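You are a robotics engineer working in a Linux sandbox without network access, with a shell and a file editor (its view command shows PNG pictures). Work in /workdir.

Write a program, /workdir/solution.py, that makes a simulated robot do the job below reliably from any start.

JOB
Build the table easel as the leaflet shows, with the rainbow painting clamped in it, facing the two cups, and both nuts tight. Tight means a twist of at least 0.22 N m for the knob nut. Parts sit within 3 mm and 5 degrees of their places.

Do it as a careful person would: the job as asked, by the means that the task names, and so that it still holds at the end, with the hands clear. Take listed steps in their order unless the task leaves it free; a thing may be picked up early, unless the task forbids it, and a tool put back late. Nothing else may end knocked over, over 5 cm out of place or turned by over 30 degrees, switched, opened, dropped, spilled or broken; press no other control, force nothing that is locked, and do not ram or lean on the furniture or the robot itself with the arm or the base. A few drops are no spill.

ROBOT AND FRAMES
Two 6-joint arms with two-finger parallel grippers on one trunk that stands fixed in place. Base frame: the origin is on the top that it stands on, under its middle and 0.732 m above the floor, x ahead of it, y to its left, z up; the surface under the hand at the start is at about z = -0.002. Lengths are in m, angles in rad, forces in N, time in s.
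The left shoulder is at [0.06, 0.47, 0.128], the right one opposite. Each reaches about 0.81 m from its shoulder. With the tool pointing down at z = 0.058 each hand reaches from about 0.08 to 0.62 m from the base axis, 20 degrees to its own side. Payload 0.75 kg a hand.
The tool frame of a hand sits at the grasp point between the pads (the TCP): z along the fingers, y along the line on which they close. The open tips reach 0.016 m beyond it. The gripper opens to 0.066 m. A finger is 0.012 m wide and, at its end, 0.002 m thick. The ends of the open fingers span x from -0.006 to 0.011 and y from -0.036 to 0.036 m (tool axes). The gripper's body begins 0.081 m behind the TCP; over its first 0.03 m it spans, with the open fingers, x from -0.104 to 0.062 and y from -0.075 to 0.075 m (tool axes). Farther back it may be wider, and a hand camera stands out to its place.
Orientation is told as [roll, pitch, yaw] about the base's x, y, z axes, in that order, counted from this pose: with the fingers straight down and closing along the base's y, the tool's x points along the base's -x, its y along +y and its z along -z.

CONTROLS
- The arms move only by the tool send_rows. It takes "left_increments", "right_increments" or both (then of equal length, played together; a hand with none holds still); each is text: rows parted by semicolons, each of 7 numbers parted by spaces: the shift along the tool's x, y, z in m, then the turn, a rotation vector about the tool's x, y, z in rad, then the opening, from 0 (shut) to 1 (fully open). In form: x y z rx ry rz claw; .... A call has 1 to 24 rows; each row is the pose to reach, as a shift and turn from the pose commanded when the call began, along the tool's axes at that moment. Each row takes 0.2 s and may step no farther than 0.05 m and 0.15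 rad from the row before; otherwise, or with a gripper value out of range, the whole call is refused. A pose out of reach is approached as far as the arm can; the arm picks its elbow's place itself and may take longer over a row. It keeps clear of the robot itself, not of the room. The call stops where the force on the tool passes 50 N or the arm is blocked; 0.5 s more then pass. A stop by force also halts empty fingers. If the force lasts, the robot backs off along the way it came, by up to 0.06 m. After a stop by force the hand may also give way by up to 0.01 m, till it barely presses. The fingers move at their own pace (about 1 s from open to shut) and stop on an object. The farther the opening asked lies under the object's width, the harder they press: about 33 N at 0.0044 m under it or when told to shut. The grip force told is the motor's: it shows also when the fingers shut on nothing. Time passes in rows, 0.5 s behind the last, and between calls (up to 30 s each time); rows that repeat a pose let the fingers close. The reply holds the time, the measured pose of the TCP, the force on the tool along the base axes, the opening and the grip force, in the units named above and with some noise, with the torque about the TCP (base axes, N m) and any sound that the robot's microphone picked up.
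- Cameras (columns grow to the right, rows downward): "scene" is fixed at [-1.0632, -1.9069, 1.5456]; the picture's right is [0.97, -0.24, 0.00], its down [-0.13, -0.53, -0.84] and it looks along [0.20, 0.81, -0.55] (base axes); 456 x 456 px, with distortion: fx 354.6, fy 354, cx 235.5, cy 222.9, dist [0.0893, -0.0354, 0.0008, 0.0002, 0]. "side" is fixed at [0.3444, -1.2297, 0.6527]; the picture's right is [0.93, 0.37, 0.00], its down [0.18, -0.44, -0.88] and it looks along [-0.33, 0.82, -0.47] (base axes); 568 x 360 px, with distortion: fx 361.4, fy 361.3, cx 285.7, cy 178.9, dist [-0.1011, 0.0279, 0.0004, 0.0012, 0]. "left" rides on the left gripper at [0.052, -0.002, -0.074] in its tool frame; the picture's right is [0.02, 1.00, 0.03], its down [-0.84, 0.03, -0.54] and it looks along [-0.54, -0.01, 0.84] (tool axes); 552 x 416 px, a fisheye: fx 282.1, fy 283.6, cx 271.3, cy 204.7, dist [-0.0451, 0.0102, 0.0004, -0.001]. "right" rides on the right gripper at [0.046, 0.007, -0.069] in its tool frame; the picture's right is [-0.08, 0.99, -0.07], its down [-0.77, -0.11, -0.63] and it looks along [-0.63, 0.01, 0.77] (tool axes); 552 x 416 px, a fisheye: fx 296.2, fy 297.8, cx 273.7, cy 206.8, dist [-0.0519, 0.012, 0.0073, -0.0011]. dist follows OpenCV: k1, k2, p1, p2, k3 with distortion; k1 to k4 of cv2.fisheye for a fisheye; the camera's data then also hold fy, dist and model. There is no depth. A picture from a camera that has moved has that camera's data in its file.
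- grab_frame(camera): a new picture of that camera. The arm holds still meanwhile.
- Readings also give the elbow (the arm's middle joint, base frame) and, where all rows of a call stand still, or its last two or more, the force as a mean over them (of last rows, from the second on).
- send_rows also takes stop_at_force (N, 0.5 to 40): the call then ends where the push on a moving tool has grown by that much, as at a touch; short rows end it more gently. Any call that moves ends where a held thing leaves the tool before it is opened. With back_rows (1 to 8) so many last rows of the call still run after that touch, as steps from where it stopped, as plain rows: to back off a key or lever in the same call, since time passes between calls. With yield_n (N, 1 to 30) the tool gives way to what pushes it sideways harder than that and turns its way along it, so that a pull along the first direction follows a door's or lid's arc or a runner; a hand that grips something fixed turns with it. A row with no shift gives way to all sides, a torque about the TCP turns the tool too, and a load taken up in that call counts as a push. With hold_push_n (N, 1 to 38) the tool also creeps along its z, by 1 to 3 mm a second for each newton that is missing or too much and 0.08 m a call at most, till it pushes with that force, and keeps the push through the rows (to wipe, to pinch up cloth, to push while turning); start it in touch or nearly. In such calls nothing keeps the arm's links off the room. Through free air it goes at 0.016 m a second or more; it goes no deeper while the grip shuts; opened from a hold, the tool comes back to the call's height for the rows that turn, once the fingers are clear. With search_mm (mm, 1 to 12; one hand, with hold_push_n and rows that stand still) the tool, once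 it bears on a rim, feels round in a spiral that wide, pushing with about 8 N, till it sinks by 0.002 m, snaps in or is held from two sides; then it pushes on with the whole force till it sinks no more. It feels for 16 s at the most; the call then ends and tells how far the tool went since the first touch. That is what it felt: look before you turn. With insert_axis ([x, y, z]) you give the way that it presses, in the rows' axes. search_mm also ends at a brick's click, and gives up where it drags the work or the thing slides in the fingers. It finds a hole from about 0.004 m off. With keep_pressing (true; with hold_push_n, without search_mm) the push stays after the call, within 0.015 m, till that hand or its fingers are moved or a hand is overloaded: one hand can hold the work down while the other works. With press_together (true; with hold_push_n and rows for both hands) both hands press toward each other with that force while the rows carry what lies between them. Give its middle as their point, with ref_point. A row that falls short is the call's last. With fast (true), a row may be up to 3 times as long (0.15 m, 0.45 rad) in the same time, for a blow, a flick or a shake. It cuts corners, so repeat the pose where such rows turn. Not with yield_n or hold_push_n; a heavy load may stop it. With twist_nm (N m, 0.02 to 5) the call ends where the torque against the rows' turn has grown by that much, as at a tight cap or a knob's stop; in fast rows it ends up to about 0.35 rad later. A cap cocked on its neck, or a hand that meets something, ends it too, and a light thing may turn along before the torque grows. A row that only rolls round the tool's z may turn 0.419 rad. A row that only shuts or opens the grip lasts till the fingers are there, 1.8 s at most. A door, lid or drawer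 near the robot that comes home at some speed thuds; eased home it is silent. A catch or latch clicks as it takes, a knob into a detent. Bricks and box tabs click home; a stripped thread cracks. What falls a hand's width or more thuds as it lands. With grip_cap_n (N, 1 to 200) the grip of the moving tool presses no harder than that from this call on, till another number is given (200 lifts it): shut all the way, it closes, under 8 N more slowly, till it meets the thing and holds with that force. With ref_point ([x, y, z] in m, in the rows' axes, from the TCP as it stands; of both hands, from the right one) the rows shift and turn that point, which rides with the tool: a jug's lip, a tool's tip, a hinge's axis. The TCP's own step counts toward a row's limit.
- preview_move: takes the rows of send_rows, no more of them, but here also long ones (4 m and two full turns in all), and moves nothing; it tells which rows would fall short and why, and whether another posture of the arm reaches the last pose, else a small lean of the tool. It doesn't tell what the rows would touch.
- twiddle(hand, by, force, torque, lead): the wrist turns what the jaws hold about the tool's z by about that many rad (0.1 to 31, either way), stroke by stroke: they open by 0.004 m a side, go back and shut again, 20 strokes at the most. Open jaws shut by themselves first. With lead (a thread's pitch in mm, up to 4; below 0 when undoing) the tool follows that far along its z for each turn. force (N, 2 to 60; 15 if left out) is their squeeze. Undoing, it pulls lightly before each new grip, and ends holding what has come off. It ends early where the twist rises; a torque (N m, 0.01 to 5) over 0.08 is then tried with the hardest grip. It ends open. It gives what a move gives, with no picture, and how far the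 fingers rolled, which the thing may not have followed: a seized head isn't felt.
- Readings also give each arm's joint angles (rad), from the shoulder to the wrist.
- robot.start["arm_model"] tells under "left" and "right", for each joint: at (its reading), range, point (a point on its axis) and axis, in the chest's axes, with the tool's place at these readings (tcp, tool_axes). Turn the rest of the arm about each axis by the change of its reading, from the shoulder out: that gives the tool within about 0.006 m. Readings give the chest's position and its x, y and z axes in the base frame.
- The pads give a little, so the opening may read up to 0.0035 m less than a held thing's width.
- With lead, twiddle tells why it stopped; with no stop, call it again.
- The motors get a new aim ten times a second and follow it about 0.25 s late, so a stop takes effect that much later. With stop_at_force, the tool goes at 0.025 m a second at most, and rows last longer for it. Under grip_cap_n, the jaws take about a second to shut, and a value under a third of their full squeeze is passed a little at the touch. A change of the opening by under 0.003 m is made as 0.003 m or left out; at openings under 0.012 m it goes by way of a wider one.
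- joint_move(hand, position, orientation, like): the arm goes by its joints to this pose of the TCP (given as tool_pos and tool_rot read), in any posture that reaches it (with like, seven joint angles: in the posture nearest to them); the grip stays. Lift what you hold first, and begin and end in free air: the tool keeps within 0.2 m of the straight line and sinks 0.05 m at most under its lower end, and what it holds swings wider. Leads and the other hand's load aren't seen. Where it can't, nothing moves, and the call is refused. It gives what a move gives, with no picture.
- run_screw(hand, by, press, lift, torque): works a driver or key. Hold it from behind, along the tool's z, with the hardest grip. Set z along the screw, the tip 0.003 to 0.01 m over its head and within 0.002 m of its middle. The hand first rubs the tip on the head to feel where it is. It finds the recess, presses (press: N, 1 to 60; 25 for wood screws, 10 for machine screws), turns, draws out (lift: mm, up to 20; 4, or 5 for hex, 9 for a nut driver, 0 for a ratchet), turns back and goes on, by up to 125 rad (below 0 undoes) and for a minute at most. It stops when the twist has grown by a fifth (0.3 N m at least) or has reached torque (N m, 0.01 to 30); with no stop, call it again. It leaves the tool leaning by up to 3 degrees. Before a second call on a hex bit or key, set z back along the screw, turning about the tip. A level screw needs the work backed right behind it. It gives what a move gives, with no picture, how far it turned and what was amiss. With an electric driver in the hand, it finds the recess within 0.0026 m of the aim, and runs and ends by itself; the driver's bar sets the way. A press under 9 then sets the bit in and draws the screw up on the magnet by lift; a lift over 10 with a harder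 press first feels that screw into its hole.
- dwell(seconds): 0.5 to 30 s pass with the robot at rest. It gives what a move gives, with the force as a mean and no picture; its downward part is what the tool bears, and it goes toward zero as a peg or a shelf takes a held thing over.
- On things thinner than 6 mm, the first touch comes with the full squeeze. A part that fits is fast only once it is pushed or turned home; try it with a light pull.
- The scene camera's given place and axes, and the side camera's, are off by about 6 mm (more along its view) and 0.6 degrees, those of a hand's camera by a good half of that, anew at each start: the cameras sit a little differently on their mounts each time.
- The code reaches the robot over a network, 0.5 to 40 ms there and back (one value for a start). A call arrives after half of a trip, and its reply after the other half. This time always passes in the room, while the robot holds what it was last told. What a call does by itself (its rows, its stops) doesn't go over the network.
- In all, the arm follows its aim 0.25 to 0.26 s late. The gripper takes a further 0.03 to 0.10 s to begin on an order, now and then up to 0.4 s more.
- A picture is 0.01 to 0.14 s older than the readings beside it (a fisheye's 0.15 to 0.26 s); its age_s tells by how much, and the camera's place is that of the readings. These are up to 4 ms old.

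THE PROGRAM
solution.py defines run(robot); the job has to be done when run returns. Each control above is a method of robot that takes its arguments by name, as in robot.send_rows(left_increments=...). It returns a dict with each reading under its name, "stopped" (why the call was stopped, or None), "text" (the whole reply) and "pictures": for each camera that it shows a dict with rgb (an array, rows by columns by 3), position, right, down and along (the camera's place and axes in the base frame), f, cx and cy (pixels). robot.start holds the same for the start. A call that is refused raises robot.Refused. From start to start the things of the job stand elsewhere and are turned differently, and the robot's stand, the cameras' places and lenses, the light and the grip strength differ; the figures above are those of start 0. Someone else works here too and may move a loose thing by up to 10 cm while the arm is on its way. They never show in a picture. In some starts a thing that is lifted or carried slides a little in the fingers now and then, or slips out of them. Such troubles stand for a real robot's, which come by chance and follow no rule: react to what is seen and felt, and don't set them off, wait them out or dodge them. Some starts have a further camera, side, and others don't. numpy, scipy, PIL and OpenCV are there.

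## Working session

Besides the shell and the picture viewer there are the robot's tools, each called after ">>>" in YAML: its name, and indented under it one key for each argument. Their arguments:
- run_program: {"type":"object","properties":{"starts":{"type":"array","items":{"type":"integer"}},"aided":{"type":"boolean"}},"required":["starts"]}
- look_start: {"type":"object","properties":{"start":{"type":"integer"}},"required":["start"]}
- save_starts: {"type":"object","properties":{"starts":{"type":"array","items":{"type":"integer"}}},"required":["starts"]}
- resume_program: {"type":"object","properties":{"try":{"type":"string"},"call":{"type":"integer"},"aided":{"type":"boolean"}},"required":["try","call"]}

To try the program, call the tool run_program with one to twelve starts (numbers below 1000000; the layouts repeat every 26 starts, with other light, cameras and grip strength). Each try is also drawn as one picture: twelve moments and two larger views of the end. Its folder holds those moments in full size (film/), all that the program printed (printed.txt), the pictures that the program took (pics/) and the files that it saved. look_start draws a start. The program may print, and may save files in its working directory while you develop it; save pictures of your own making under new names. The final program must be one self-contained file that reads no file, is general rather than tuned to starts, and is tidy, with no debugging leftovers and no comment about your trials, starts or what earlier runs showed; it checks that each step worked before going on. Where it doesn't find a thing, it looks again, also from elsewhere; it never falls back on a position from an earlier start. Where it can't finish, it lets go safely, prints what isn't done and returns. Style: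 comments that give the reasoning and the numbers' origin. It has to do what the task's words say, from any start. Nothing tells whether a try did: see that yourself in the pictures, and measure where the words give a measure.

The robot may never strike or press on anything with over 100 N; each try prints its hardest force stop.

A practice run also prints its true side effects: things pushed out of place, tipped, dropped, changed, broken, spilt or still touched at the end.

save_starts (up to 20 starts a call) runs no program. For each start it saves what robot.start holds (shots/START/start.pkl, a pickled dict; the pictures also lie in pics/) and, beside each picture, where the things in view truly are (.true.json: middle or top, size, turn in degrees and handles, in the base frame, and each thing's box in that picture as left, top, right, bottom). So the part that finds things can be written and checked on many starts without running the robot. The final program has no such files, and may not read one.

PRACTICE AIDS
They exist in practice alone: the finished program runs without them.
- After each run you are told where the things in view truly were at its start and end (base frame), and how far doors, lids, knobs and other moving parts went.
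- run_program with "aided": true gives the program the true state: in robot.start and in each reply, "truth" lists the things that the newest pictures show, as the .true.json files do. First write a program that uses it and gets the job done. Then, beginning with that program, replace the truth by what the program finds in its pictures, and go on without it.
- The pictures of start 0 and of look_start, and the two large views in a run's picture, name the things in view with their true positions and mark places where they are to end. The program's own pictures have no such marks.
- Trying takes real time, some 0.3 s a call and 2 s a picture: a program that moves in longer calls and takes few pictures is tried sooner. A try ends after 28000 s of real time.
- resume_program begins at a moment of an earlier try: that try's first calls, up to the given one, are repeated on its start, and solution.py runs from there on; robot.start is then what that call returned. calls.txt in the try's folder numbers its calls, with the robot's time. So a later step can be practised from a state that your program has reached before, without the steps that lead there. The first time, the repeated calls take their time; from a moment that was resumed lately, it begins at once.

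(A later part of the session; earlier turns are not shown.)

```bash
cd /workdir && cat src/f_vision.py
```

```text
# ----------------------------------------------------------------------------
# Pictures, and fitting a shape's edges to them
# ----------------------------------------------------------------------------

def sample(image, pixels):
    flat = pixels.reshape(-1, pixels.shape[-2], 2).astype(np.float32)
    values = cv2.remap(image, flat, None, cv2.INTER_LINEAR, borderMode=cv2.BORDER_REPLICATE)
    return values.reshape(pixels.shape[:-1] + image.shape[2:])


def ramp(value, zero, one):
    return np.clip((value - zero) / (one - zero), 0, 1)


# The materials by brightness, red over green and green over blue (see Picture.tones). The ramps end at
# the extremes measured on lit and shaded faces, and begin about half way to the nearest other material.
LOOKS = {
    WOOD: lambda light, rg, gb: ramp(rg + gb, 0.12, 0.24) * ramp(rg, 0.55, 0.45) * ramp(light, -1.1, -0.75),
    BROWN: lambda light, rg, gb: ramp(rg, 0.04, 0.11) * ramp(rg, 0.5, 0.38) * ramp(light, -0.2, -0.4),
    RED: lambda light, rg, gb: ramp(rg, 0.3, 0.5),
    BLACK: lambda light, rg, gb: ramp(light, -0.35, -0.6) * ramp(abs(rg), 0.2, 0.1) * ramp(gb, 0.25, 0.12),
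    STEEL: lambda light, rg, gb: ramp(abs(rg), 0.2, 0.1) * ramp(abs(gb + 0.04), 0.28, 0.17),
    YELLOW: lambda light, rg, gb: ramp(gb, 0.25, 0.42),
    BLUE: lambda light, rg, gb: ramp(np.minimum(gb, rg + gb), -0.2, -0.35),
    MIRROR: lambda light, rg, gb: ramp(abs(rg - 0.07), 0.25, 0.17) * ramp(abs(gb - 0.07), 0.38, 0.28),
    PALE: lambda light, rg, gb: ramp(abs(rg), 0.16, 0.08) * ramp(abs(gb), 0.3, 0.18) * ramp(light, -1.0, -0.7),
    GLARE: lambda light, rg, gb: np.full(light.shape, 0.7),
}
GRAZING = 0.45      # a top seen at less than this sine mirrors the room, whatever it is made of
RIM = 1.03      # rad from the lens's axis; beyond it the corners are black


class Picture:
    """One frame of a hand's fisheye camera."""

    def __init__(self, data, arm, other_balls):
        self.arm, self.q, self.width, self.other_balls = arm, arm.q, arm.width, other_balls
        self.rgb = np.asarray(data["rgb"], np.float32)
        self.focal, self.centre = np.array([data["f"], data["fy"]]), np.array([data["cx"], data["cy"]])
        self.bend = np.r_[np.asarray(data["dist"])[::-1], 1]
        self.limit = np.array(self.rgb.shape[1::-1]) - 1

    def locate(self):
        """Bring the camera's pose up to date with all that has been learnt."""
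        self.pose = self.arm.true_pose(self.q) @ self.arm.mount
        self.eye = self.pose[:3, 3]
        return self

    def lens(self, points):
        """Pixels of points given in the camera's axes."""
        off = np.maximum(np.hypot(points[..., 0], points[..., 1]), 1e-9)
        angle = np.minimum(np.arctan2(off, points[..., 2]), 1.5)
        return self.centre + self.focal * points[..., :2] * (angle * np.polyval(self.bend, angle ** 2) / off)[..., None]

    def project(self, points):
        return self.lens(apply(inv(self.pose), points))

    def rays(self, pixels):
        flat = (pixels - self.centre) / self.focal
        angle = bent = np.maximum(np.linalg.norm(flat, axis=-1), 1e-9)
        for _ in range(5):
            angle = bent / np.polyval(self.bend, angle ** 2)
        return np.c_[flat * (np.sin(angle) / bent)[:, None], np.cos(angle)] @ self.pose[:3, :3].T

    def cell(self, pixels):
        whole = np.clip(pixels + 0.5, 0, self.limit).astype(int)
        return whole[..., 1], whole[..., 0]

    @cached_property
    def sight(self):
        """How far each pixel sees before the robot itself, or the lens's rim, is in the way."""
        depth = np.zeros(self.rgb.shape[:2], np.float32)
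        cv2.circle(depth, self.centre.astype(int), int(RIM * self.focal[0]), 9, -1)
        depth[:3] = depth[-3:] = depth[:, :3] = depth[:, -3:] = 0
        centres, radii = self.other_balls
        far = np.linalg.norm(centres - self.eye, axis=1)
        arm = np.full_like(depth, 9)
        for i in np.argsort(-far):
            size = self.focal[0] * math.asin(min(1, radii[i] / far[i]))
            cv2.circle(arm, self.project(centres[i]).astype(int), int(1.1 * size + 3), far[i] - radii[i], -1)
        steps = np.linspace(0, len(FINGER) - 1, 13)
        z, *sides = [np.interp(steps, np.arange(len(FINGER)), column) for column in FINGER.T]
        for sign in (-1, 1):
            rings = np.stack([np.c_[x, sign * (y + self.width / 2), z] for x in sides[:2] for y in sides[2:]], 1)
            pixels = self.lens(apply(inv(self.arm.mount), rings)).astype(np.int32)
            for i in range(len(steps) - 1):
                hull = cv2.convexHull(pixels[i:i + 2].reshape(-1, 2))
                cv2.fillConvexPoly(arm, hull, 0)
                cv2.polylines(arm, [hull], True, 0, 8)
        return np.minimum(depth, arm)

    def shows(self, points):
        return np.linalg.norm(points - self.eye, axis=-1) < self.sight[self.cell(self.project(points))]

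    @cached_property
    def tones(self):
        """Logs of brightness, red over green and green over blue, each against the bare table."""
        logs = np.log(cv2.GaussianBlur(self.rgb, (0, 0), 0.8) + 6) - self.arm.tint
        light = logs.max(2)
        light -= np.percentile(light[self.sight > 1], 75) if (self.sight > 1).any() else 0
        return light, logs[..., 0] - logs[..., 1], logs[..., 1] - logs[..., 2]

    @lru_cache(18)
    def likeness(self, stuff):
        """0 to 1 for each pixel: could it show this material?"""
        return LOOKS[stuff](*self.tones).astype(np.float32)

    @cached_property
    def ink(self):
        """0 to 1 for each pixel: is it darker or more coloured than the white round it?"""
        white = np.log(cv2.GaussianBlur(self.rgb.min(2), (0, 0), 1.2) + 6)
        return ramp(cv2.morphologyEx(white, cv2.MORPH_CLOSE, np.ones((61, 61))) - white, 0.12, 0.35)

    @cached_property
    def edges(self):
        """Thinned edge pixels, and the direction across each."""
        smooth = cv2.GaussianBlur(16 * np.sqrt(self.rgb), (0, 0), 0.9)
        gx, gy = cv2.Sobel(smooth, -1, 1, 0), cv2.Sobel(smooth, -1, 0, 1)
        across = 0.5 * np.arctan2(2 * (gx * gy).sum(2), (gx * gx - gy * gy).sum(2))
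        size = np.sqrt((gx * gx + gy * gy).sum(2))
        thin = cv2.Canny(*[(size * f(across)).astype(np.int16) for f in (np.cos, np.sin)], 22, 40, L2gradient=True)
        return thin > 0, across

    @lru_cache(18)
    def edge_distance(self, stuff):
        """For 12 directions: how far is the next edge that has this material on that side?"""
        thin, across = self.edges
        pixels = np.argwhere(thin & (self.sight > 0))[:, ::-1]
        across, maps = across[self.cell(pixels)], []
        for angle in np.arange(12) * math.pi / 6:
            beside = self.likeness(stuff)[self.cell(pixels + 2.2 * np.array([math.cos(angle), math.sin(angle)]))]
            blank = np.ones(thin.shape, np.uint8)
            blank[self.cell(pixels[(abs(np.cos(across - angle)) > 0.88) & (beside > 0.3)])] = 0
            maps.append((4 * np.minimum(cv2.distanceTransform(blank, cv2.DIST_L2, 3), 63)).astype(np.uint8))
        return np.array(maps)      # in quarter pixels


class Outline:
    """Points on those edges of a body that a picture should show."""

    def __init__(self, picture, body, others):
        self.picture, shape = picture, body.shape
        facing = (shape.faces * (body.local(picture.eye) - shape.points)[:, None]).sum(2) > 0
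        crease = facing.all(1) & ((shape.faces[:, 0] * shape.faces[:, 1]).sum(1) < 0.6)
        k = np.flatnonzero((facing.sum(1) == 1) | crease)
        k = k[picture.shows(body.world(shape.points[k]))]
        cells = (picture.project(body.world(shape.points[k])) / 3).astype(int)     # one point in 3 pixels
        k = k[np.unique(cells @ [2000, 2] + crease[k], return_index=True)[1]]
        self.points, self.along, self.side = shape.points[k], shape.along[k], np.ones(len(k))
        self.place(body)
        to = body.world(self.points) - picture.eye
        far = np.linalg.norm(to, axis=1)
        rays = [unit(to)] + [picture.rays(self.pixels + step * self.normals) for step in (1.8, -1.8)]
        depth, stuff, normal, sunk, which = [a.reshape(3, len(k), *a.shape[1:])
                                             for a in cast([body] + others, picture.eye, np.vstack(rays))]
        # Each normal is made to point at the body's own outer face. A crease counts only if both faces show.
        miss = abs(np.minimum(depth[1:], 9) - far)
        own = np.einsum("snk,nfk->snf", normal[1:], shape.faces[k] @ body.T[:3, :3].T).max(2) > 0.5
        own = (which[1:] == 0) & (own | (miss < 0.02 * far) & ~crease[k])
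        miss = np.where(own, miss + sunk[1:] - 0.01 * crease[k] * normal[1:, :, 2], 9)
        inner = miss.argmin(0)
        keep = (depth[0] > far - 0.4 * MM) & np.where(crease[k], own.all(0), own.any(0))
        # With the same material on both sides, or a mirror on one, an edge may be too faint to find. The table is pale.
        stuff[stuff == NOTHING] = PALE
        alike = stuff[1] == stuff[2]
        stuff[(normal[..., 2] > 0.5) & ((normal * rays).sum(2) > -GRAZING)] = GLARE
        self.stuff = stuff[1 + inner, np.arange(len(k))][keep]
        self.faint = (alike[keep] | np.isin(self.stuff, (MIRROR, GLARE))) & (sunk[1] == sunk[2])[keep]
        self.points, self.along, self.side = self.points[keep], self.along[keep], (1 - 2 * inner)[keep]
        self.place(body)

    def place(self, body):
        """Pixels, normals, and how a shift, turn or growth of the body moves each point along its normal."""
        view = inv(self.picture.pose) @ body.T
        points = self.points * body.size
        self.pixels = self.picture.lens(apply(view, points))
        slope = np.stack([self.picture.lens(apply(view, points + 1e-5 * e)) - self.pixels for e in np.eye(3)], 2) / 1e-5
        self.tangents = unit(np.einsum("nij,nj->ni", slope, self.along))
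        self.normals = self.tangents[:, ::-1] * [-1, 1] * self.side[:, None]
        pull = np.einsum("ni,nij->nj", self.normals, slope)
        self.J = np.c_[pull, np.cross(points, pull), (pull * self.points).sum(1)]

    def worth(self, root):
        """Each point's share in fixing the pose, so that a rail's ends and holes count as much as its sides."""
        J = self.J @ root * np.where(self.faint, 0.4, 1)[:, None]
        share = np.sqrt(np.einsum("ni,ij,nj->n", J, np.linalg.inv(J.T @ J + 4 * np.eye(7)), J)) + 1e-9
        return share / share.sum()

    def search(self, reach):
        """Offset to the likeliest edge along each normal, and a weight from 0 to 1."""
        steps = np.arange(-reach - 2, reach + 2.01, 0.5)
        line = self.pixels[:, None] + self.normals[:, None] * steps[:, None]
        profile = np.mean([sample(self.picture.rgb, line + a * self.tangents[:, None]) for a in (-1, 0, 1)], 0)
        slope = 2 * np.linalg.norm(ndimage.gaussian_filter1d(profile, 1.3, axis=1, order=1), axis=2)
        fits = np.zeros(slope.shape)
        for stuff in set(self.stuff):
            some = self.stuff == stuff
            fits[some] = sample(self.picture.likeness(stuff), line[some] + 2 * self.normals[some, None])
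        contrast = slope * np.sqrt(150 / (profile.max(2) + 10))
        weight = contrast ** 2 / (contrast ** 2 + 14 ** 2) * (0.15 + 0.85 * fits)
        peak = (slope[:, 1:-1] > slope[:, 2:]) & (slope[:, 1:-1] >= slope[:, :-2])
        score = peak * (weight * contrast ** 0.3 * np.exp(-0.5 * (steps / reach) ** 2))[:, 1:-1]
        i, j = np.arange(len(score)), score.argmax(1) + 1
        before, at, after = slope[i, j - 1], slope[i, j], slope[i, j + 1]
        offset = steps[j] + 0.25 * (before - after) / np.minimum(before - 2 * at + after, -1e-6)
        # Blur acts on light, not on its coded value, so edges seem 0.2 pixels off toward their dark side.
        offset += 0.2 * np.sign((profile[i, j + 1] - profile[i, j - 1]).sum(1))
        return np.where(peak.any(1), offset, 0), weight[i, j] * peak.any(1)


class Fit:
    """The pose and size of a thing that explain a picture best, given how unsure both are.

    quality is the share of its outline that was found, from 0 to 1; count is the number of edge points.
    """

    def __init__(self, picture, thing):
        picture.arm.assume(picture.q)
        self.picture, self.thing, belief = picture.locate(), thing, thing.belief
        arm, self.start, self.others = picture.arm, thing.body, belief.bodies(but=[thing])
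        camera = arm.jacobian(picture.q) + belief.row((arm.bracket, twists(picture.pose)))
        self.A = np.vstack([twists(inv(thing.T)) @ (thing.jacobian() - camera), belief.row((thing.growth, [[1.0]]))])
        # Errors of the shapes and the lens are common to all points of a fit and don't average out.
        self.floor = np.pad(spread(0.12, 0.1, shift(*thing.shape.middle)), (0, 1)) + np.diag([0] * 6 + [0.002 ** 2])
        self.root = np.linalg.cholesky(self.A @ belief.cov @ self.A.T + self.floor)
        self.quality, self.x = 0.0, np.zeros(7)       # x: the change of pose, in standard deviations
        outline = Outline(picture, self.start, self.others)
        self.count = len(outline.points)
        if self.count >= 12:
            doubt = np.percentile(np.linalg.norm(outline.J @ self.root, axis=1), 85)
            if doubt > 1.2:
                self.sweep(outline, doubt)
            self.refine()

    def body(self):
        step = self.root @ self.x
        return Body(self.start.shape, self.start.T @ small(step), self.start.size + step[6])

    def sweep(self, outline, doubt):
        """Random search: keep the best poses, scatter ever more closely about them."""
        random = np.random.default_rng(0)
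        k = np.searchsorted(np.cumsum(outline.worth(self.root)), (np.arange(100) + 0.5) / 100)
        view = inv(self.picture.pose) @ self.start.T
        J = outline.J[k] @ self.root
        n = int(np.clip(150 * doubt, 300, 3000))
        guesses = random.normal(size=(n, 7)) * 1.4 * np.linspace(0, 1, n)[:, None] ** 0.4
        for blur in np.geomspace(np.clip(doubt / 2.5, 1.5, 8), 1.2, 3 if doubt < 4 else 6):
            steps = guesses @ self.root.T
            R = (view[:3, :3] @ rots(steps[:, 3:6])).transpose(0, 2, 1)
            points = outline.points[k] @ R * (self.start.size + steps[:, 6, None, None]) + apply(view, steps[:, None, :3])
            pixels = self.picture.lens(points)
            tangents = (self.picture.lens(points + 1e-4 * outline.along[k] @ R) - pixels) * outline.side[k, None]
            ways = np.round(np.arctan2(tangents[..., 0], -tangents[..., 1]) * 6 / math.pi).astype(int) % 12
            rows, columns = self.picture.cell(pixels)
            far = np.zeros(ways.shape)
            for stuff in set(outline.stuff[k]):
                some = outline.stuff[k] == stuff
                far[:, some] = self.picture.edge_distance(stuff)[ways[:, some], rows[:, some], columns[:, some]] / 4
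            found = np.where(self.picture.sight[rows, columns] > 0, 1 / (1 + (far / blur) ** 2), 0.3)
            best = guesses[np.argsort(0.004 * (guesses ** 2).sum(1) - found.mean(1))[:20]]
            scatter = np.linalg.cholesky(np.linalg.inv(4 * np.eye(7) + J.T @ J / (len(k) * (0.45 * blur) ** 2)))
            guesses = np.vstack([best, np.repeat(best, 20, 0) + random.normal(size=(400, 7)) @ scatter.T])
        self.x = best[0]

    def refine(self):
        for reach in (4, 3, 2.5, 1.5):
            if reach in (4, 2.5):
                outline = Outline(self.picture, self.body(), self.others)
            outline.place(self.body())
            self.count = len(outline.points)
            if self.count < 12:
                return
            offset, seen = outline.search(reach)
            J = outline.J @ self.root
            target = offset + J @ self.x
            for _ in range(4):
                # Edges scatter by about 0.4 pixels, but neighbours err alike: count each as 0.8.
                weight = seen * np.where(outline.faint, 0.3, 1) / (1 + (3 * (target - J @ self.x) / reach) ** 2) / 0.8 ** 2
                self.x = np.linalg.solve(J.T * weight @ J + np.eye(7), J.T * weight @ target)
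        self.information, self.pull = outline.J.T * weight @ outline.J, outline.J.T * weight @ target
        found = ramp(seen, 0.1, 0.35) * ramp(abs(target - J @ self.x), 1.5, 0.7)
        worth = outline.worth(np.diag([0.01] * 3 + [0.1] * 3 + [0])) * np.where(outline.faint, 0.3 + 0.7 * found, 1)
        self.quality, self.outline = float(found @ worth / worth.sum()), outline

    def colour_match(self):
        """The share of the thing's visible faces that look like their material."""
        picture, pixels = self.picture, self.outline.pixels
        random = np.random.default_rng(0)
        a, b = pixels[random.integers(len(pixels), size=(2, 300))]
        pixels = a + random.random((300, 1)) * (b - a)
        rays = picture.rays(pixels)
        depth, stuff, normal, sunk, which = cast([self.body()] + self.others, picture.eye, rays)
        shown = (which == 0) & ~sunk & (depth < picture.sight[picture.cell(pixels)]) & ((normal * rays).sum(1) < -GRAZING)
        weight = shown * np.maximum(normal[:, 2], 0.25)      # side faces may lie in deep shade
        alike = sum(picture.likeness(s)[picture.cell(pixels)] @ (weight * (stuff == s)) for s in set(stuff[shown]))
        return (alike + 0.5) / (weight.sum() + 0.5)

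    def accept(self):
        damp = np.linalg.inv(np.eye(7) + self.information @ self.floor)
        self.thing.belief.learn(self.A, damp @ self.information, damp @ self.pull)


def learn_camera(arm, pictures):
    """Take the table's colour, and the camera's place against the fingers, from pictures with the hand open."""
    picture, belief = pictures[0].locate(), arm.belief
    grey = np.median([p.rgb.mean(2) for p in pictures], 0).astype(np.float32)
    share = np.linspace(0.12, 0.88, 14)[:, None, None]
    ends = np.concatenate([(FINGER_EDGES[:, ::sign] + picture.width / 2 * Y) * [1, sign, 1] for sign in (1, -1)])
    points = (ends[:, 0] + share * (ends[:, 1] - ends[:, 0])).reshape(-1, 3)
    along = np.tile(unit(ends[:, 1] - ends[:, 0]), (len(share), 1))

    def pixels(x, ahead=0.0):
        return picture.lens(apply(inv(arm.mount @ small(x)), points + ahead * along))

    x = np.zeros(6)
    for reach in (36, 24, 14, 8, 4, 3):
        normals = unit(pixels(x, 1e-4) - pixels(x))[:, ::-1] * [-1, 1]
        steps = np.arange(-reach, reach + 0.01, 0.25)
        profile = sample(grey, pixels(x)[:, None] + normals[:, None] * steps[:, None])
        J = np.column_stack([((pixels(x + 1e-5 * e) - pixels(x)) * normals).sum(1) / 1e-5 for e in np.eye(6)])
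        target = steps[ndimage.gaussian_filter1d(profile, 4, axis=1, order=1).argmax(1)] + J @ x
        for _ in range(5):
            weight = 1 / (1 + (6 * (target - J @ x) / reach) ** 2) / 2.0 ** 2
            x = np.linalg.solve(J.T * weight @ J + np.diag(arm.bracket.sigma ** -2), J.T * weight @ target)
    belief.learn(belief.row((arm.bracket, np.eye(6))), J.T * weight @ J, J.T * weight @ target)

    # The bare table is most of what is seen looking down.
    grid = np.mgrid[0:picture.limit[0]:6, 0:picture.limit[1]:6].reshape(2, -1).T
    below = [p.rgb[p.cell(grid)][(p.locate().rays(grid)[:, 2] < -0.7) & (p.sight[p.cell(grid)] > 1)] for p in pictures]
    logs = np.log(np.vstack(below) + 6)
    logs = logs[logs.min(1) > np.median(logs.min(1))]
    arm.tint = np.median(logs - logs.mean(1, keepdims=True), 0)
```

```bash
cd /workdir && cat src/h_arm.py src/i_space.py
```

```text
# ----------------------------------------------------------------------------
# Driving an arm
# ----------------------------------------------------------------------------

class Trouble(Exception):
    """A step didn't go as meant."""


OPEN = 66 * MM
# How far each joint comes to rest short of its command, in rad: by friction, and by weight
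# (a steady part, and a part per m of lever). Fitted to readings against commands.
FRICTION = np.array([5.5, 9, 8.3, 3, 2.5, 7]) / 1000
DROOP = np.array([[0, -10.5, 16, 0, -2, 0], [0, 63, -13, 117, 102, 0]]) / 1000


class Arm(ArmModel):
    """All poses and postures given to an Arm are true ones; it works out what to tell the motors."""

    def __init__(self, robot, belief, side):
        super().__init__(belief, robot.start, side)
        self.robot, self.other, self.load, self.opening = robot, None, None, OPEN
        self.lead = np.zeros(6)
        self.release = None       # while the fingers are at a part: the opening that frees them
        self.lose_aim()

    def order(self, q):
        return q - self.error(q) - DROOP[0] - DROOP[1] * self.levers(q) + self.lead + self.trim

    def lose_aim(self):
        """Rows count from the last commanded pose, which isn't told: after a stop it is about the measured one."""
        self.wish, self.trim = self.posture, np.zeros(6)
        self.aim, self.aim_known = self.kin.forward(self.q), False

    def regain_aim(self):
        if not self.aim_known:
            self.lose_aim()
            self.aim = self.kin.forward(self.order(self.wish))
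            self.call("joint_move", hand=self.side, position=self.aim[:3, 3].tolist(), orientation=to_rpy(self.aim),
                      like=self.kin.to_reading(self.order(self.wish)))
            self.aim_known = True

    def call(self, control, **arguments):
        try:
            reply = getattr(self.robot, control)(**arguments)
        except self.robot.Refused as refusal:
            raise Trouble(f"{control} was refused: {refusal}") from None
        for arm in (self, self.other):
            arm.q, arm.width = arm.kin.from_reading(reply[arm.side + "_joint angles"]), reply[arm.side + "_width"]
        stopped = reply["stopped"] or "out of reach" * ("out of reach" in reply["text"])
        if stopped:
            self.lose_aim()
        if self.load and self.width < 2 * MM:
            part, self.load = self.load, None
            part.fall()
            raise Trouble(f"the {part.name} slipped out of the {self.side} hand")
        if stopped and not ("twist_nm" in arguments and ("torque grew" in stopped or "left the tool" in stopped)):
            raise Trouble(f"the {self.side} arm was stopped: {stopped}")
        return reply

    def play(self, postures, **options):
        """One row for each posture, or more where a step would be too long for a row."""
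        aims = [self.aim]
        for q in postures:
            self.lead, self.wish = np.clip(self.lead + 3 * (q - self.wish), -FRICTION, FRICTION), q
            last, aim = aims[-1], self.kin.forward(self.order(q))
            n = 1 + int(max(norm(gap(last, aim)[:3]) / 0.049, norm(gap(last, aim)[3:]) / 0.148))
            aims += [between(last, aim, (i + 1) / n) for i in range(n)]
        for some in np.array_split(aims[1:], math.ceil(len(aims[1:]) / 21)):
            rows, self.aim = self.rows(some, self.opening), some[-1]
            self.call("send_rows", **rows, **options)

    def rows(self, aims, opening):
        rows, turned = [], np.zeros(3)
        for T in inv(self.aim) @ aims:
            # Past a half turn, the rotation vector has to go on growing instead of flipping.
            turned = min(rotvec(T), rotvec(T) - 2 * math.pi * unit(rotvec(T)), key=lambda vector: norm(vector - turned))
            rows.append(" ".join(f"{value:.6f}" for value in (*T[:3, 3], *turned, opening / OPEN)))
        return {self.side + "_increments": "; ".join(rows)}

    def allowed(self, q, opening):
        """Will the robot let the hand come here, with 4 mm to spare toward its own foot?"""
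        T = self.kin.forward(q - self.error(q))
        if not -0.06 < self.kin.elbow_room(T) < 0:
            return self.kin.elbow_room(T) >= 0
        way = list(self.kin.forward(np.linspace(self.q, q, 9)[1:-1]))
        way += [T, moved(T, 4 * MM * unit(self.kin.shoulder * [1, 1, 0] - T[:3, 3]))]
        return f" {len(way)} (row" not in self.robot.preview_move(**self.rows(way, opening))["text"]      # it lists the short rows

    def follow(self, postures, pace=1.0):
        """Through these postures, easing in and out; a pace of 1 is 0.2 m or 0.65 rad a second."""
        ends = [self.wish, *postures]
        path = np.vstack([np.linspace(a, b, 2 + int(norm(b - a) / 0.01)) for a, b in zip(ends, ends[1:])])
        T = self.kin.forward(path)
        turns = Rotation.from_matrix(T[1:, :3, :3] @ T[:-1, :3, :3].transpose(0, 2, 1)).magnitude()
        rows = np.r_[0, np.cumsum(np.maximum(np.linalg.norm(np.diff(T[:, :3, 3], axis=0), axis=1) / 0.04, turns / 0.13))]
        count = np.arange(int(rows[-1] / pace) + 3)
        share = np.cumsum(np.minimum(np.minimum(count, count[::-1]) + 1, 3))
        picked = np.array([np.interp(share / share[-1] * rows[-1], rows, joint) for joint in path.T]).T
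        # The last row is repeated so that the arm is at rest for a picture, which is 0.26 s old.
        self.play([*picked, picked[-1]])

    def line(self, start, end):
        steps = np.linspace(0, 1, 2 + int(norm(gap(start, end)[:3]) / 0.01 + norm(gap(start, end)[3:]) / 0.1))
        return self.postures(np.array([between(start, end, t) for t in steps]))

    def straight(self, T, pace=0.3):
        postures, margin = self.line(self.root @ self.kin.forward(self.wish), T)
        if margin.min() < -0.03 or abs(np.diff(postures, axis=0)).max() > 1:
            raise Trouble(f"the {self.side} arm can't reach that far")
        self.follow(postures, pace)

    def grip(self, opening, **options):
        self.opening = min(opening, OPEN)
        self.play([self.wish] * 2, **options)

    def shut(self, force=200):
        self.grip(0, grip_cap_n=force)

    def roll(self, angle, **options):
        """Turn the last joint alone; such rows may be 0.419 rad long."""
        aims = [self.aim @ turn(a * Z) for a in np.linspace(0, angle, 2 + int(abs(angle) / 0.4))[1:]]
        rows, self.aim, self.wish = self.rows(aims, self.opening), aims[-1], self.wish + angle * np.eye(6)[5]
        return self.call("send_rows", **rows, **options)

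    def miss(self, T, points, way):
        """How far points of the tool are from where T would put them: across a direction, and along it."""
        off = apply(T, points) - apply(self.T, points)
        return np.linalg.norm(off - np.outer(off @ way, way), axis=1).max(), abs(off @ way).max()

    def settle(self, T, way, points, within):
        """Come to rest at T, arriving along a direction, with these points of the tool that near their line.

        Small corrections vanish in the joints' friction. So the same short approach is repeated, in which
        every joint moves, and its end is corrected by what the last one missed.
        """
        for attempt in range(10):
            q = self.postures(T)[0]
            for distance in np.array([15, 20, 26, 34]) * MM:
                back = self.postures(moved(T, -distance * way))[0] - q
                back = np.copysign(np.maximum(abs(back), 0.012 + 2 * FRICTION), back)
                if min((apply(T, points) - apply(self.root @ self.kin.forward(q + back), points)) @ way) > 10 * MM:
                    break
            self.play([(self.wish + q + back) / 2] + [q + back * share for share in (1, 1, 0.55, 0.25, 0.08, 0, 0)])
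            across, along = self.miss(T, points, way)
            if across < within * (1 + 0.1 * attempt) and along < 2 * MM:
                break
            self.trim = self.trim + (q - self.posture) * max(0.5, 0.9 ** (1 + 2 * attempt))
            if gap(T, self.root @ self.kin.forward(q + self.trim))[:3] @ way > 10 * MM:
                self.trim = np.zeros(6)
                self.play([q + back] * 2)
                raise Trouble(f"something is in the {self.side} hand's way")
        LOG("settle", attempt + 1, round(across * 1e3, 1), round(along * 1e3, 1))

    def glide(self, start, way, distance, step, push=5 * MM):
        """Go on along the line from start, correcting sideways after each step. Tells how far along it got.

        The arm is a spring of about 1.5 N a mm. It is blocked where its command leads by push and the last
        5 mm of that have hardly moved it: friction alone makes it trail, but not stand.
        """
        sent, trace = gap(start, self.root @ self.kin.forward(self.wish))[:3] @ way, []
        while True:
            gone = gap(start, self.T)[:3] @ way
            trace.append((sent, gone))
            stands = len(trace) > 1 and gone - np.interp(sent - 5 * MM, *zip(*trace)) < 1.5 * MM
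            if gone > distance - 0.6 * MM or sent - gone > (push if stands else push + 5 * MM):
                return gone
            self.trim = self.trim + 0.5 * (self.postures(moved(start, way * gone))[0] - self.posture)
            more = np.clip(distance - gone, 1.5 * MM, step if sent - gone < 3 * MM else 2 * MM)
            rows = sent + more * np.linspace(0, 1, 2 + int(more / (3 * MM)))[1:]
            self.play(self.postures(np.array([moved(start, way * row) for row in rows]))[0])
            sent += more
            LOG("  glide", round(sent * 1e3, 1), (gap(start, self.T) * 1e3).round(1), DEV['reply'][self.side + '_contact_force'], level=2)

    def picture(self):
        data = self.robot.grab_frame(camera=self.side)["pictures"][self.side]
        centres, radii = self.other.balls(self.other.posture, self.other.width)
        return Picture(data, self, (centres[0], radii)).locate()

    def above(self, inward, reach=0.25, height=0.29, tilt=0, roll=0):
        """A posture with the hand high and pointing down, turned so many degrees toward the other arm."""
        R = rot(-np.sign(self.kin.shoulder[1]) * inward * DEG * Z)
        T = pose(R @ rot(-tilt * DEG * Y) @ TOOL_DOWN @ rot(roll * DEG * Z), self.kin.shoulder * [1, 1, 0] + R @ [reach, 0, height])
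        return self.kin.solve(T)[0]


# ----------------------------------------------------------------------------
# Keeping clear of things
# ----------------------------------------------------------------------------

# The robot's own fixed parts and the wall behind the table, measured in the pictures (mm).
ARM_PLATE = Shape([box((-115, 108), 110, (0, 9))], step=1)
ARM_COLUMN = Shape([rod(0, [(0, 80), (165, 70)], sides=12)], step=1)
MAST = Shape([rod(0, [(0, 58), (135, 45)], sides=12), rod((-10, 0, 0), [(135, 35), (900, 35)], sides=12)], step=1)
WALL = Shape([box((790, 900), 1000, (0, 900))], step=1)
BOARD_TOP = 20 * MM       # the boards and stands that the parts come on are no higher


class Space:
    """What one arm has to keep clear of, as things stand now."""

    FAR = 0.04       # greater distances aren't worked out

    def __init__(self, arm, ground, but=(), other_arm=True):
        self.arm, self.ground = arm, ground
        self.bodies = arm.belief.bodies(but=[arm.load, *but])
        self.other = arm.other.balls(arm.other.posture, arm.other.width) if other_arm else None
        self.load = np.zeros((0, 3))
        if arm.load and arm.load not in but:
            self.load = apply(arm.load.value, arm.load.shape.sparse * arm.belief.size)

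    def clearance(self, postures, width=None, reaching_in=False):
        """The least gap for each posture. Fingers that reach in for a part may come down beside or over its board."""
        centres, radii = self.arm.balls(postures, self.arm.width if width is None else width)
        T = self.arm.root @ self.arm.kin.forward(np.atleast_2d(postures))
        centres = np.concatenate([self.load @ T[:, :3, :3].transpose(0, 2, 1) + T[:, None, :3, 3], centres], 1)
        radii = np.r_[np.zeros(len(self.load)), radii]
        small = len(self.load) + 2 * len(FINGER_BALLS)
        radii[small:] += 3 * MM       # the hand's body and the links are known less well than the fingers
        gaps = np.hypot(np.maximum(centres[..., 2] - BOARD_TOP, 0), self.ground.clutter_at(centres))
        if reaching_in:
            gaps[:, :small] = 1
        gaps = np.minimum(gaps, centres[..., 2])
        for body in self.bodies:
            local = body.local(centres)
            near = np.maximum(body.shape.low - local, local - body.shape.high).max(2) < radii + self.FAR
            if body.shape is ARM_COLUMN:
                near[:, -8:] = False       # the upper arm is joined to it
            if near.any():
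                gaps[near] = np.minimum(gaps[near], body.shape.distance(local[near]) * body.size)
        if self.other:
            apart = cdist(centres.reshape(-1, 3), self.other[0][0]) - self.other[1] - 10 * MM
            gaps = np.minimum(gaps, apart.min(1).reshape(gaps.shape))
        gaps = np.minimum((gaps - radii).min(1), self.FAR)
        return gaps if reaching_in else np.minimum(gaps, 20 * MM + self.arm.kin.elbow_room(T) / 4)

    def path(self, start, end, margin, random):
        """Postures that lead from start to end, or None: two trees of clear moves are grown till they meet."""
        at_ends = self.clearance([start, end]) - 1 * MM

        def toward(a, b):
            """The farthest posture to which the straight way from a to b is clear."""
            postures = np.linspace(a, b, 2 + int(travel(a, b) / 0.008))
            # Near ends that are tight, the margin may build up gradually.
            need = np.minimum(at_ends[0] + 0.1 * travel(start, postures), at_ends[1] + 0.1 * travel(end, postures))
            for k in range(0, len(postures), 30):
                blocked = self.clearance(postures[k:k + 30]) < np.minimum(need[k:k + 30], margin)
                if blocked.any():
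                    return postures[int(0.8 * (k + blocked.argmax()))]
            return b

        if toward(start, end) is end:
            return [end]
        # The trees grow toward postures above the straight way, and toward any near its ends.
        n, kin = 400, self.arm.kin
        raised = kin.forward(start + np.clip(random.uniform(-0.5, 1.5, (n, 1)), 0, 1) * (end - start))
        inward = unit((kin.shoulder - raised[:, :3, 3]) * [1, 1, 0])
        raised[:, :3, 3] += random.uniform(0, 0.3, (n, 1)) * Z + random.uniform(0, 0.2, (n, 1)) * inward
        near = kin.forward(random.choice([start, end], n) + random.normal(size=(n, 6)) * random.uniform(0.03, 0.5, (n, 1)))
        goals, reach = kin.solve(np.stack([raised, near], 1).reshape(-1, 4, 4), self.arm.offset.value)
        trees = [[[start]], [[end]]]      # each branch is the whole way from its root
        for i, goal in enumerate(goals[reach > 0.05]):
            ways = [None, None]
            for side in (i % 2, 1 - i % 2):
                branch = trees[side][travel(np.array([way[-1] for way in trees[side]]), goal).argmin()]
                goal = toward(branch[-1], goal)
                ways[side] = branch + [goal]
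                if travel(branch[-1], goal) < 0.015:
                    break
                trees[side].append(ways[side])
            if all(ways) and ways[0][-1] is ways[1][-1]:
                corners, direct = ways[0] + ways[1][-2::-1], [0]
                while direct[-1] < len(corners) - 1:
                    ahead = range(len(corners) - 1, direct[-1] + 1, -1)
                    direct.append(next((k for k in ahead if toward(corners[direct[-1]], corners[k]) is corners[k]), direct[-1] + 1))
                return [corners[k] for k in direct[1:]]
        return None

    def viewpoints(self, points, distance, random, elevation=(25, 85), unlike=()):
        """Postures from which the hand's camera sees these points, best first; unlike lists eyes to differ from."""
        arm, target, n = self.arm, points.mean(0), 4000
        up, round_ = random.uniform(*elevation, n) * DEG, random.uniform(-math.pi, math.pi, n)
        back = np.c_[np.cos(up) * np.cos(round_), np.cos(up) * np.sin(round_), np.sin(up)]
        far = distance * random.uniform(1, 1.6, n)
        right = unit(np.cross(back, random.normal(size=(n, 3))))
        camera = np.tile(np.eye(4), (n, 1, 1))
        camera[:, :3] = np.stack([right, np.cross(right, back), -back, target + far[:, None] * back], 2)
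        # The fingers fill the picture's middle; the open view lies 17 degrees off it.
        postures, margin = arm.postures(camera @ turn(-17 * DEG * X) @ inv(arm.mount))
        cost = far / distance + 0.5 * travel(arm.posture, postures)
        for eye in unlike:
            cost += (back @ unit(eye - target)) ** 4
        k = np.flatnonzero(margin > 0.08)
        k = k[np.argsort(cost[k])[:500]]
        k = k[self.clearance(postures[k], OPEN) > 20 * MM][:40] if len(k) else k
        for i in k:
            eye = camera[i, :3, 3]
            rays, depth = unit(points - eye), np.linalg.norm(points - eye, axis=1)
            seen = cast(self.bodies, eye, rays)[0] > depth - 4 * MM
            if self.other:
                to = self.other[0][0] - eye
                along = np.clip(rays @ to.T, 0, depth[:, None])
                seen &= (np.linalg.norm(to - along[..., None] * rays[:, None], axis=2) > self.other[1] + 2 * MM).all(1)
            cost[i] -= 4 * seen.mean()
        return postures[k[np.argsort(cost[k])]]


def travel(a, b):
    """Roughly how far the hand's parts go between two postures: each joint's turn times its lever in m."""
    return np.linalg.norm((b - a) * [0.5, 0.5, 0.4, 0.2, 0.25, 0.13], axis=-1)
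```

```bash
cd /workdir && cat src/j_plan.py
```

```text
# ----------------------------------------------------------------------------
# The kinds of parts: how they lie, where they are held, and where they go
# ----------------------------------------------------------------------------

def ring(count, axis=Z):
    return [turn(axis * 2 * math.pi * i / count) for i in range(count)]


class Kind:
    """rests: how such a part usually lies. alike: turns that leave it the same. guides: its points that
    have to meet their counterparts, in mm. pinches: point, closing axis, width, the side that the fingers
    come from (or any), and a cost. From that side the tips end 7 mm past the point, however the hand leans.
    """

    def __init__(self, name, shape, rests, alike, guides, pinches):
        self.name, self.shape, self.alike, self.guides = name, shape, np.array(alike), np.array(guides) * MM
        self.rests = [Rest(shape, *rest) for rest in rests]
        grasps, up = {}, self.rests[0].R[2]
        level = [same for same in alike if abs(up @ same[:3, :3] @ up) > 0.99]      # the others would only tip the fingers
        for (point, closing, width, side, cost), same, sign in itertools.product(pinches, level, (1, -1)):
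            square = pose(frame(np.roll(closing, 1), np.cross(sign * closing, np.roll(closing, 1))))
            for tool in ring(24, closing) @ square:
                across, _, ahead = -side @ tool[:3, :3]
                if ahead > -0.01:
                    T = same @ moved(tool, (point + side * (7 * ahead + 6 * abs(across) - 7)) * MM)
                    grasps[(T.round(5) + 0.0).tobytes()] = T, width * MM, cost
        self.pads, self.widths, self.costs = [np.array(column) for column in zip(*grasps.values())]

    def grasps(self, size):
        """The tool's pose in the part's axes for each grasp."""
        return scaled(self.pads, size) @ shift(*-PAD)

    def openings(self, size):
        return np.minimum(self.widths * size + 12 * MM, OPEN)


def scaled(T, size):
    T = np.array(T)
    T[..., :3, 3] *= size
    return T


FLAT, SAME, ANY = (0.3, 0.3), ring(1), np.zeros(3)
ENDS_AND_FACES = [a @ b for a in ring(2) for b in ring(2, X)]
MIDDLE, HOLES = [(0, 0, 0)], [(x, 0, 0) for x in POSTS]
KINDS = {kind.name: kind for kind in (
    Kind("base", BASE, [(Z,)], SAME, MIDDLE,
         [((x, y, z), X, 22, Z, cost) for x in (-89.25, 89.25) for y, z, cost in ((54, 13, 0), (-75, 23, 1))]),
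    Kind("clamp bar", CLAMP_BAR, [(Z, -1, (3, 5))], SAME, HOLES,
         [((x, -13, 9), Y, 54, Z, abs(x) / 100) for x in (0, -22, 22, -42, 42, -72, 72)]),
    Kind("ledge", LEDGE, [(Z,)], SAME, HOLES,
         [((x, 1.5, 24), Y, 25, Z, abs(x) / 40) for x in (0, -30, 30, -56, 56, -66, 66, -76, 76)]),
    Kind("upright", UPRIGHT, [(X, 14, (4, 3)), (X, 2, (4, 3))], ring(2), MIDDLE,
         [(2 * side + z * Z, closing, width, side, abs(z - 115) / 50)
          for z in (100, 115, 135, 160) for closing, width, side in ((Y, 14, ANY), (X, 20, Y))]),
    Kind("foot rail", FOOT_RAIL, [(Z, 0, FLAT, 2)], ENDS_AND_FACES, HOLES,
         [((x, 0, 1.5), Y, 32, Z, x / 60) for x in (0, 30, 56, 66, 76)] + [((0, 4, 0), Z, 16, Y, 0)]),
    Kind("painting", PAINTING, [(Z, 5, (4, 1)), (Y, 2, (3, 4), 2), (-Y, 2, (3, 4))], SAME, [(x, 0, -51) for x in POSTS],
         [((x, 0, z), Y, 16, ANY, abs(x) / 100) for x in (0, -26, 26, -52, 52) for z in (-40, 0, 40) if z or abs(x) > 50]),
    Kind("head rail", HEAD_RAIL, [(Z, 0, FLAT, 2)], ENDS_AND_FACES, HOLES,
         [((x, 0, 3.3), Y, 26, Z, x / 100) for x in (0, 20, 38)] + [((0, 3, 0), Z, 12, Y, 0)]),
    Kind("nut", NUT, [(Z, 0, FLAT, 0)], ring(12), [(0, 0, -7)], [((0, 0, 3), Y, 30, Z, 0)]),
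    Kind("cup", CUP, [(Z, 0, FLAT, 0)], ring(12), MIDDLE, [((0, 0, 22), Y, 36, ANY, 0)]),
    # The tips have to pass a peg's axis, but stay above the rails of its cradle, 5 mm below that.
    # Where the hand has to lean across the cradle, it takes the peg by its ends.
    Kind("peg", PEG, [(X, 8, (1.5, 1))], ring(24), [(0, 0, 19)], [((4.2, 0, -13), Y, 16, X, 0), ((1.8, 0, -2.5), Z, 43, X, 1)]),
)}


class Part(Thing):
    def __init__(self, belief, kind):
        super().__init__(belief, kind.name, kind.shape)
        self.kind, self.seat, self.missed = kind, None, False

    def fall(self):
        """Till it has been seen again, a part that was lost counts as lying right below."""
        self.put(Rest(self.shape, self.T[2, :3]).at(self.body.middle[:2], 0, self.belief.size), spread(20, 20))


class Seat:
    """A part's place on the base, in mm, and the play that it has there. It goes in along way for depth mm.

    narrows are the stages that it has to pass before it may be let go: how far in each one ends, and how far
    toward the easel's back to aim in it. hosts are the seats of the parts that its guides meet (without any,
    that is the base). The uprights stand loosely and lean, and each seat goes along with its hosts.
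    """

    def __init__(self, base, name, place, depth, narrows, hosts=(), way=-Z, R=None, play=0.6, thread=0):
        self.base, self.kind, self.local, self.play = base, KINDS[name], pose(R, np.array(place) * MM), play
        self.length, self.narrows, self.hosts, self.local_way = depth * MM, np.array(narrows) * MM, hosts, way
        self.part, self.checked = None, False
        self.thread, self.strokes = thread * MM, 0       # the most that is left to screw down; it is 0 once tight

    @property
    def ideal(self):
        return self.base.T @ scaled(self.local, self.base.belief.size)

    @property
    def way(self):
        return self.base.T[:3, :3] @ self.local_way

    @property
    def depth(self):
        return self.length * self.base.belief.size

    def guides(self, T):
        return apply(T, self.kind.guides * self.base.belief.size)

    @property
    def T(self):
        if not self.hosts:
            return self.ideal
        ideal = self.guides(self.ideal)
        real = np.array([apply(host.part.T @ inv(host.ideal), point) for host, point in zip(self.hosts, ideal)])
        return nudged(self.ideal, np.r_[(real - ideal).mean(0), skew(ideal, real - ideal) * Z])

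    def jacobian(self):
        J, points = self.base.jacobian(), self.guides(self.ideal)
        if not self.hosts:
            return J
        moves = np.array([twists(shift(*-point))[:3] @ (host.part.jacobian() - J) for host, point in zip(self.hosts, points)])
        return J + twists(shift(*points.mean(0))) @ np.vstack([moves.mean(0), np.outer(Z, skew(points, moves))])

    def before(self, distance):
        """The part's pose this far short of home."""
        seat = copy.copy(self)
        seat.local = moved(self.local, -distance / self.base.belief.size * self.local_way)
        return seat.T

    def expect(self, distance):
        """Take the part to be this far short of home. Its far ends may be 1.5 mm off, and a nut anywhere on its thread."""
        play = spread(self.play + self.thread / (3 * MM) * Z, 1.5 * MM / self.kind.shape.radius / DEG)
        self.part.put(self.before(distance), play, self)

    def offset(self):
        """How far the part is short of home, how far it is off the way in, and how far it is turned."""
        off = gap(self.part.T, self.T)
        return off[:3] @ self.way, norm(np.cross(off[:3], self.way)), norm(off[3:])


def skew(points, moves):
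    """How far the line from the first point to the last turns about z when they move a little."""
    span = points[-1] - points[0]
    return np.cross(Z, span) @ (moves[-1] - moves[0]) / max(span @ span, 1e-9)


def leaflet_steps(base):
    """The seats, step by step. Each height follows from the parts below it."""
    tip, peg, shoulder = SOCKET_FLOOR + np.array([STUD_TIP, PEG_HOLE, SHOULDER])
    ledge = peg + 8
    groove, clamp = ledge + 14, ledge + 14 + 102
    past_shoulders = [(tip - shoulder + 10, 0)]
    past_wall_then_lip = [(5, -2), (14, 2)]       # the groove is only 2 mm wider than the painting is thick
    uprights = [Seat(base, "upright", (x, 0, SOCKET_FLOOR), BEAM_TOP - SOCKET_FLOOR, [(10, 0)], play=0.3) for x in POSTS]
    shelf = [Seat(base, "ledge", (0, 0, ledge), tip - ledge, past_shoulders, uprights)]
    steps = [uprights,
             [Seat(base, "foot rail", (0, 0, BEAM_TOP + 8), tip - BEAM_TOP, past_shoulders, uprights)],
             [Seat(base, "peg", (72 * side, 0, peg), 19, [(12, 0)], [upright], -side * X, frame(-side * X, Z), (0.5, 0.5, 1.5))
              for side, upright in zip((-1, 1), uprights)],
             shelf,
             [Seat(base, "painting", (0, -20, groove + 51), 18, past_wall_then_lip, shelf * 2, play=(1.5, 1, 0.5))],
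             [Seat(base, "clamp bar", (0, 0, clamp), tip - clamp, past_shoulders, uprights)],
             [Seat(base, "head rail", (0, 0, shoulder + 6), tip - shoulder, [(10, 0)], uprights)],
             [Seat(base, "nut", (x, 0, shoulder + 19), tip - shoulder - 12, [(5, 0)], [upright], thread=THREAD)
              for x, upright in zip(POSTS, uprights)],
             [Seat(base, "cup", (x, y, RECESS_FLOOR), TRAY_TOP - RECESS_FLOOR, [(5, 0)]) for x, y in RECESSES]]
    return {seats[0].kind.name: seats for seats in steps}


STANDOFF = 30 * MM      # free moves begin and end this far from a grasp or a seat
REGRASP = 3             # setting a part down to take it anew costs as much as a very poor grasp


def strain(margin):
    """The cost of working this near to a joint's limit."""
    return np.where(margin > 0.04, 0.05 / np.maximum(margin, 0.04), np.inf)


def withdrawal(T):
    """The way by which open fingers leave a part: back along the tool, and up."""
    return unit(Z - T[..., :3, 2])


class Handling:
    """Which arm takes a part and how, and where it has to be set down on the way to be taken anew.

    Costs are tables by arm and grasp; infinite means that it can't be done. The grasps are those of the
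    part's kind, unless other poses of the tool (in the part's axes) and an opening are given.
    """

    def __init__(self, part, arms, ground, grasps=None, opening=0.0):
        self.part, self.arms, self.ground, self.size = part, arms, ground, part.belief.size
        self.grasps, self.openings, costs = part.kind.grasps(self.size), part.kind.openings(self.size), part.kind.costs
        if grasps is not None:
            self.grasps, self.openings, costs = grasps, np.full(len(grasps), opening), np.zeros(len(grasps))
        self.spaces = [Space(arm, ground, but=[part], other_arm=False) for arm in arms]
        body, self.holding = Body(part.shape, np.eye(4), self.size), np.tile(costs, (len(arms), 1)).astype(float)
        for (a, arm), g in itertools.product(enumerate(arms), range(len(self.grasps))):
            balls = arm.hand_balls(self.openings[g])
            if (body.distance(apply(self.grasps[g], balls[:, :3])) < balls[:, 3] + 1 * MM).any():
                self.holding[a, g] = np.inf

    def at(self, poses, shifts, allowed=None):
        """Costs of holding the part at each of these poses and at these shifts from it, and of letting go there."""
        allowed = np.isfinite(self.holding if allowed is None else self.holding + allowed)
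        costs = np.full((len(poses), *allowed.shape), np.inf)
        for (a, space), opening in itertools.product(enumerate(self.spaces), set(self.openings)):
            g = np.flatnonzero(allowed[a] & (self.openings == opening))
            if not len(g):
                continue
            tools = (np.array(poses)[:, None] @ self.grasps[g]).reshape(-1, 4, 4)
            _, first, same = np.unique(tools.reshape(-1, 16).round(4) + 0.0, axis=0, return_index=True, return_inverse=True)
            tools = np.array([tools[first]] * (len(shifts) + 3))
            tools[3:, :, :3, 3] += np.array(shifts)[:, None]
            tools[1:3, :, :3, 3] += np.multiply.outer([0.4 * STANDOFF, STANDOFF], withdrawal(tools[0]))
            postures, margin = space.arm.postures(tools)
            cost = strain(margin.min(0)) + np.where(np.ptp(postures, axis=0).max(1) > 2, np.inf, 0)
            gaps = np.full(len(cost), 1.0)
            for stage in postures:
                k = np.flatnonzero(np.isfinite(cost) & (gaps > 1.2 * MM))
                if len(k):
                    gaps[k] = np.minimum(gaps[k], space.clearance(stage[k], opening, reaching_in=True))
            cost += np.where(gaps > 1.2 * MM, 1 * MM / np.maximum(gaps, MM), np.inf)
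            lack = -space.arm.kin.elbow_room(tools[0])
            for k in np.flatnonzero(np.isfinite(cost) & (lack > 0)):
                cost[k] += lack[k] / (20 * MM) if space.arm.allowed(postures[0, k], opening) else np.inf
            costs[:, a, g] = cost[same.ravel()].reshape(len(poses), -1)
        return costs

    def slant(self, poses):
        """On the table, a grasp from straight above is the surest."""
        return 1 + (np.array(poses)[:, None] @ self.grasps)[:, None, :, 2, 2]

    def on_table(self, T, allowed=None):
        return (self.at([T], [1.5 * STANDOFF * Z], allowed) + self.slant([T]))[0]

    def in_seat(self, seat, allowed=None):
        """Costs for each of the part's alike poses in a seat."""
        back = np.linspace(0, seat.depth + STANDOFF, 3 + int(seat.depth / 0.03))[1:]
        return self.at(seat.T @ self.part.kind.alike, np.outer(back, -seat.way), allowed)

    def spots(self, random, keep_out=()):
        """Poses in which the part could be set down, and the costs of holding it there going by reach alone."""
        chart, part = self.ground.chart, self.part
        points = np.dstack([chart.grid, np.zeros(chart.grid.shape[:2])])
        room = self.ground.room
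        for body in [*part.belief.bodies(but=[part]), *keep_out]:
            room = np.minimum(room, body.distance(points + min(body.middle[2], 15 * MM) * Z))
        free = chart.grid[(room > 20 * MM) & (points[..., 0] > 0.05) & (points[..., 0] < 0.55) & (abs(points[..., 1]) < 0.5)]
        rests = [Rest(part.shape, rest.R[2]) for rest in part.kind.rests]
        poses = np.array([rests[i % len(rests)].at(xy, random.uniform(0, 2 * math.pi), self.size)
                          for i, xy in enumerate(random.choice(free, 3000))])
        outline = part.shape.sparse * self.size @ poses[:, :3, :3].transpose(0, 2, 1) + poses[:, None, :3, 3]
        room = chart.read(room, outline).min(1)
        k = np.flatnonzero(room > 12 * MM)[:500]
        costs = np.full((len(k), *self.holding.shape), np.inf)
        for a, arm in enumerate(self.arms):
            tools, balls = poses[k, None] @ self.grasps, arm.hand_balls(OPEN)
            ok = np.isfinite(self.holding[a]) & (tools[..., 2, 2] < 0.1)
            ok[ok] = (tools[ok][:, 2, :3] @ balls[:, :3].T + tools[ok][:, 2, 3:] - balls[:, 3]).min(1) > 1.2 * MM
            costs[:, a][ok] = strain(np.minimum(*[arm.postures(shift(z=up) @ tools[ok])[1] for up in (0, 0.06)]) - 0.04)
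        far = np.linalg.norm(poses[k, :2, 3] - part.T[:2, 3], axis=1)
        return poses[k], costs + self.slant(poses[k]) + (15 * MM / room[k] + far)[:, None, None]

    def stopover(self, random, here=0.0, finish=0.0, keep_out=()):
        """The best spot to set the part down on, and the costs of going by way of it.

        here and finish are the costs of taking it up now and of its last move; it may need three spots in all.
        Whether the hand has room is slow to work out, so that is done only for the spot that seems best so far.
        """
        (poses, spots), tried = self.spots(random, keep_out), []
        while len(tried) < 80:
            to_go = finish
            for _ in range(3):
                onward = spots + REGRASP + (spots + self.holding + to_go).min((1, 2), keepdims=True)
                to_go = np.minimum(finish, onward.min(0))
            k = (here + onward).min((1, 2)).argmin()
            if k in tried:
                return poses[k], here + onward[k]
            tried.append(k)
            spots[k] = np.maximum(spots[k], self.on_table(poses[k], spots[k]))
        return None, self.holding + np.inf

    def best(self, costs):
        """The arm and the grasp that cost least."""
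        if not np.isfinite(costs.min()):
            raise Trouble(f"no hand has a way to handle the {self.part.name}")
        a, grasp = np.unravel_index(costs.argmin(), costs.shape)
        return self.arms[a], grasp
```

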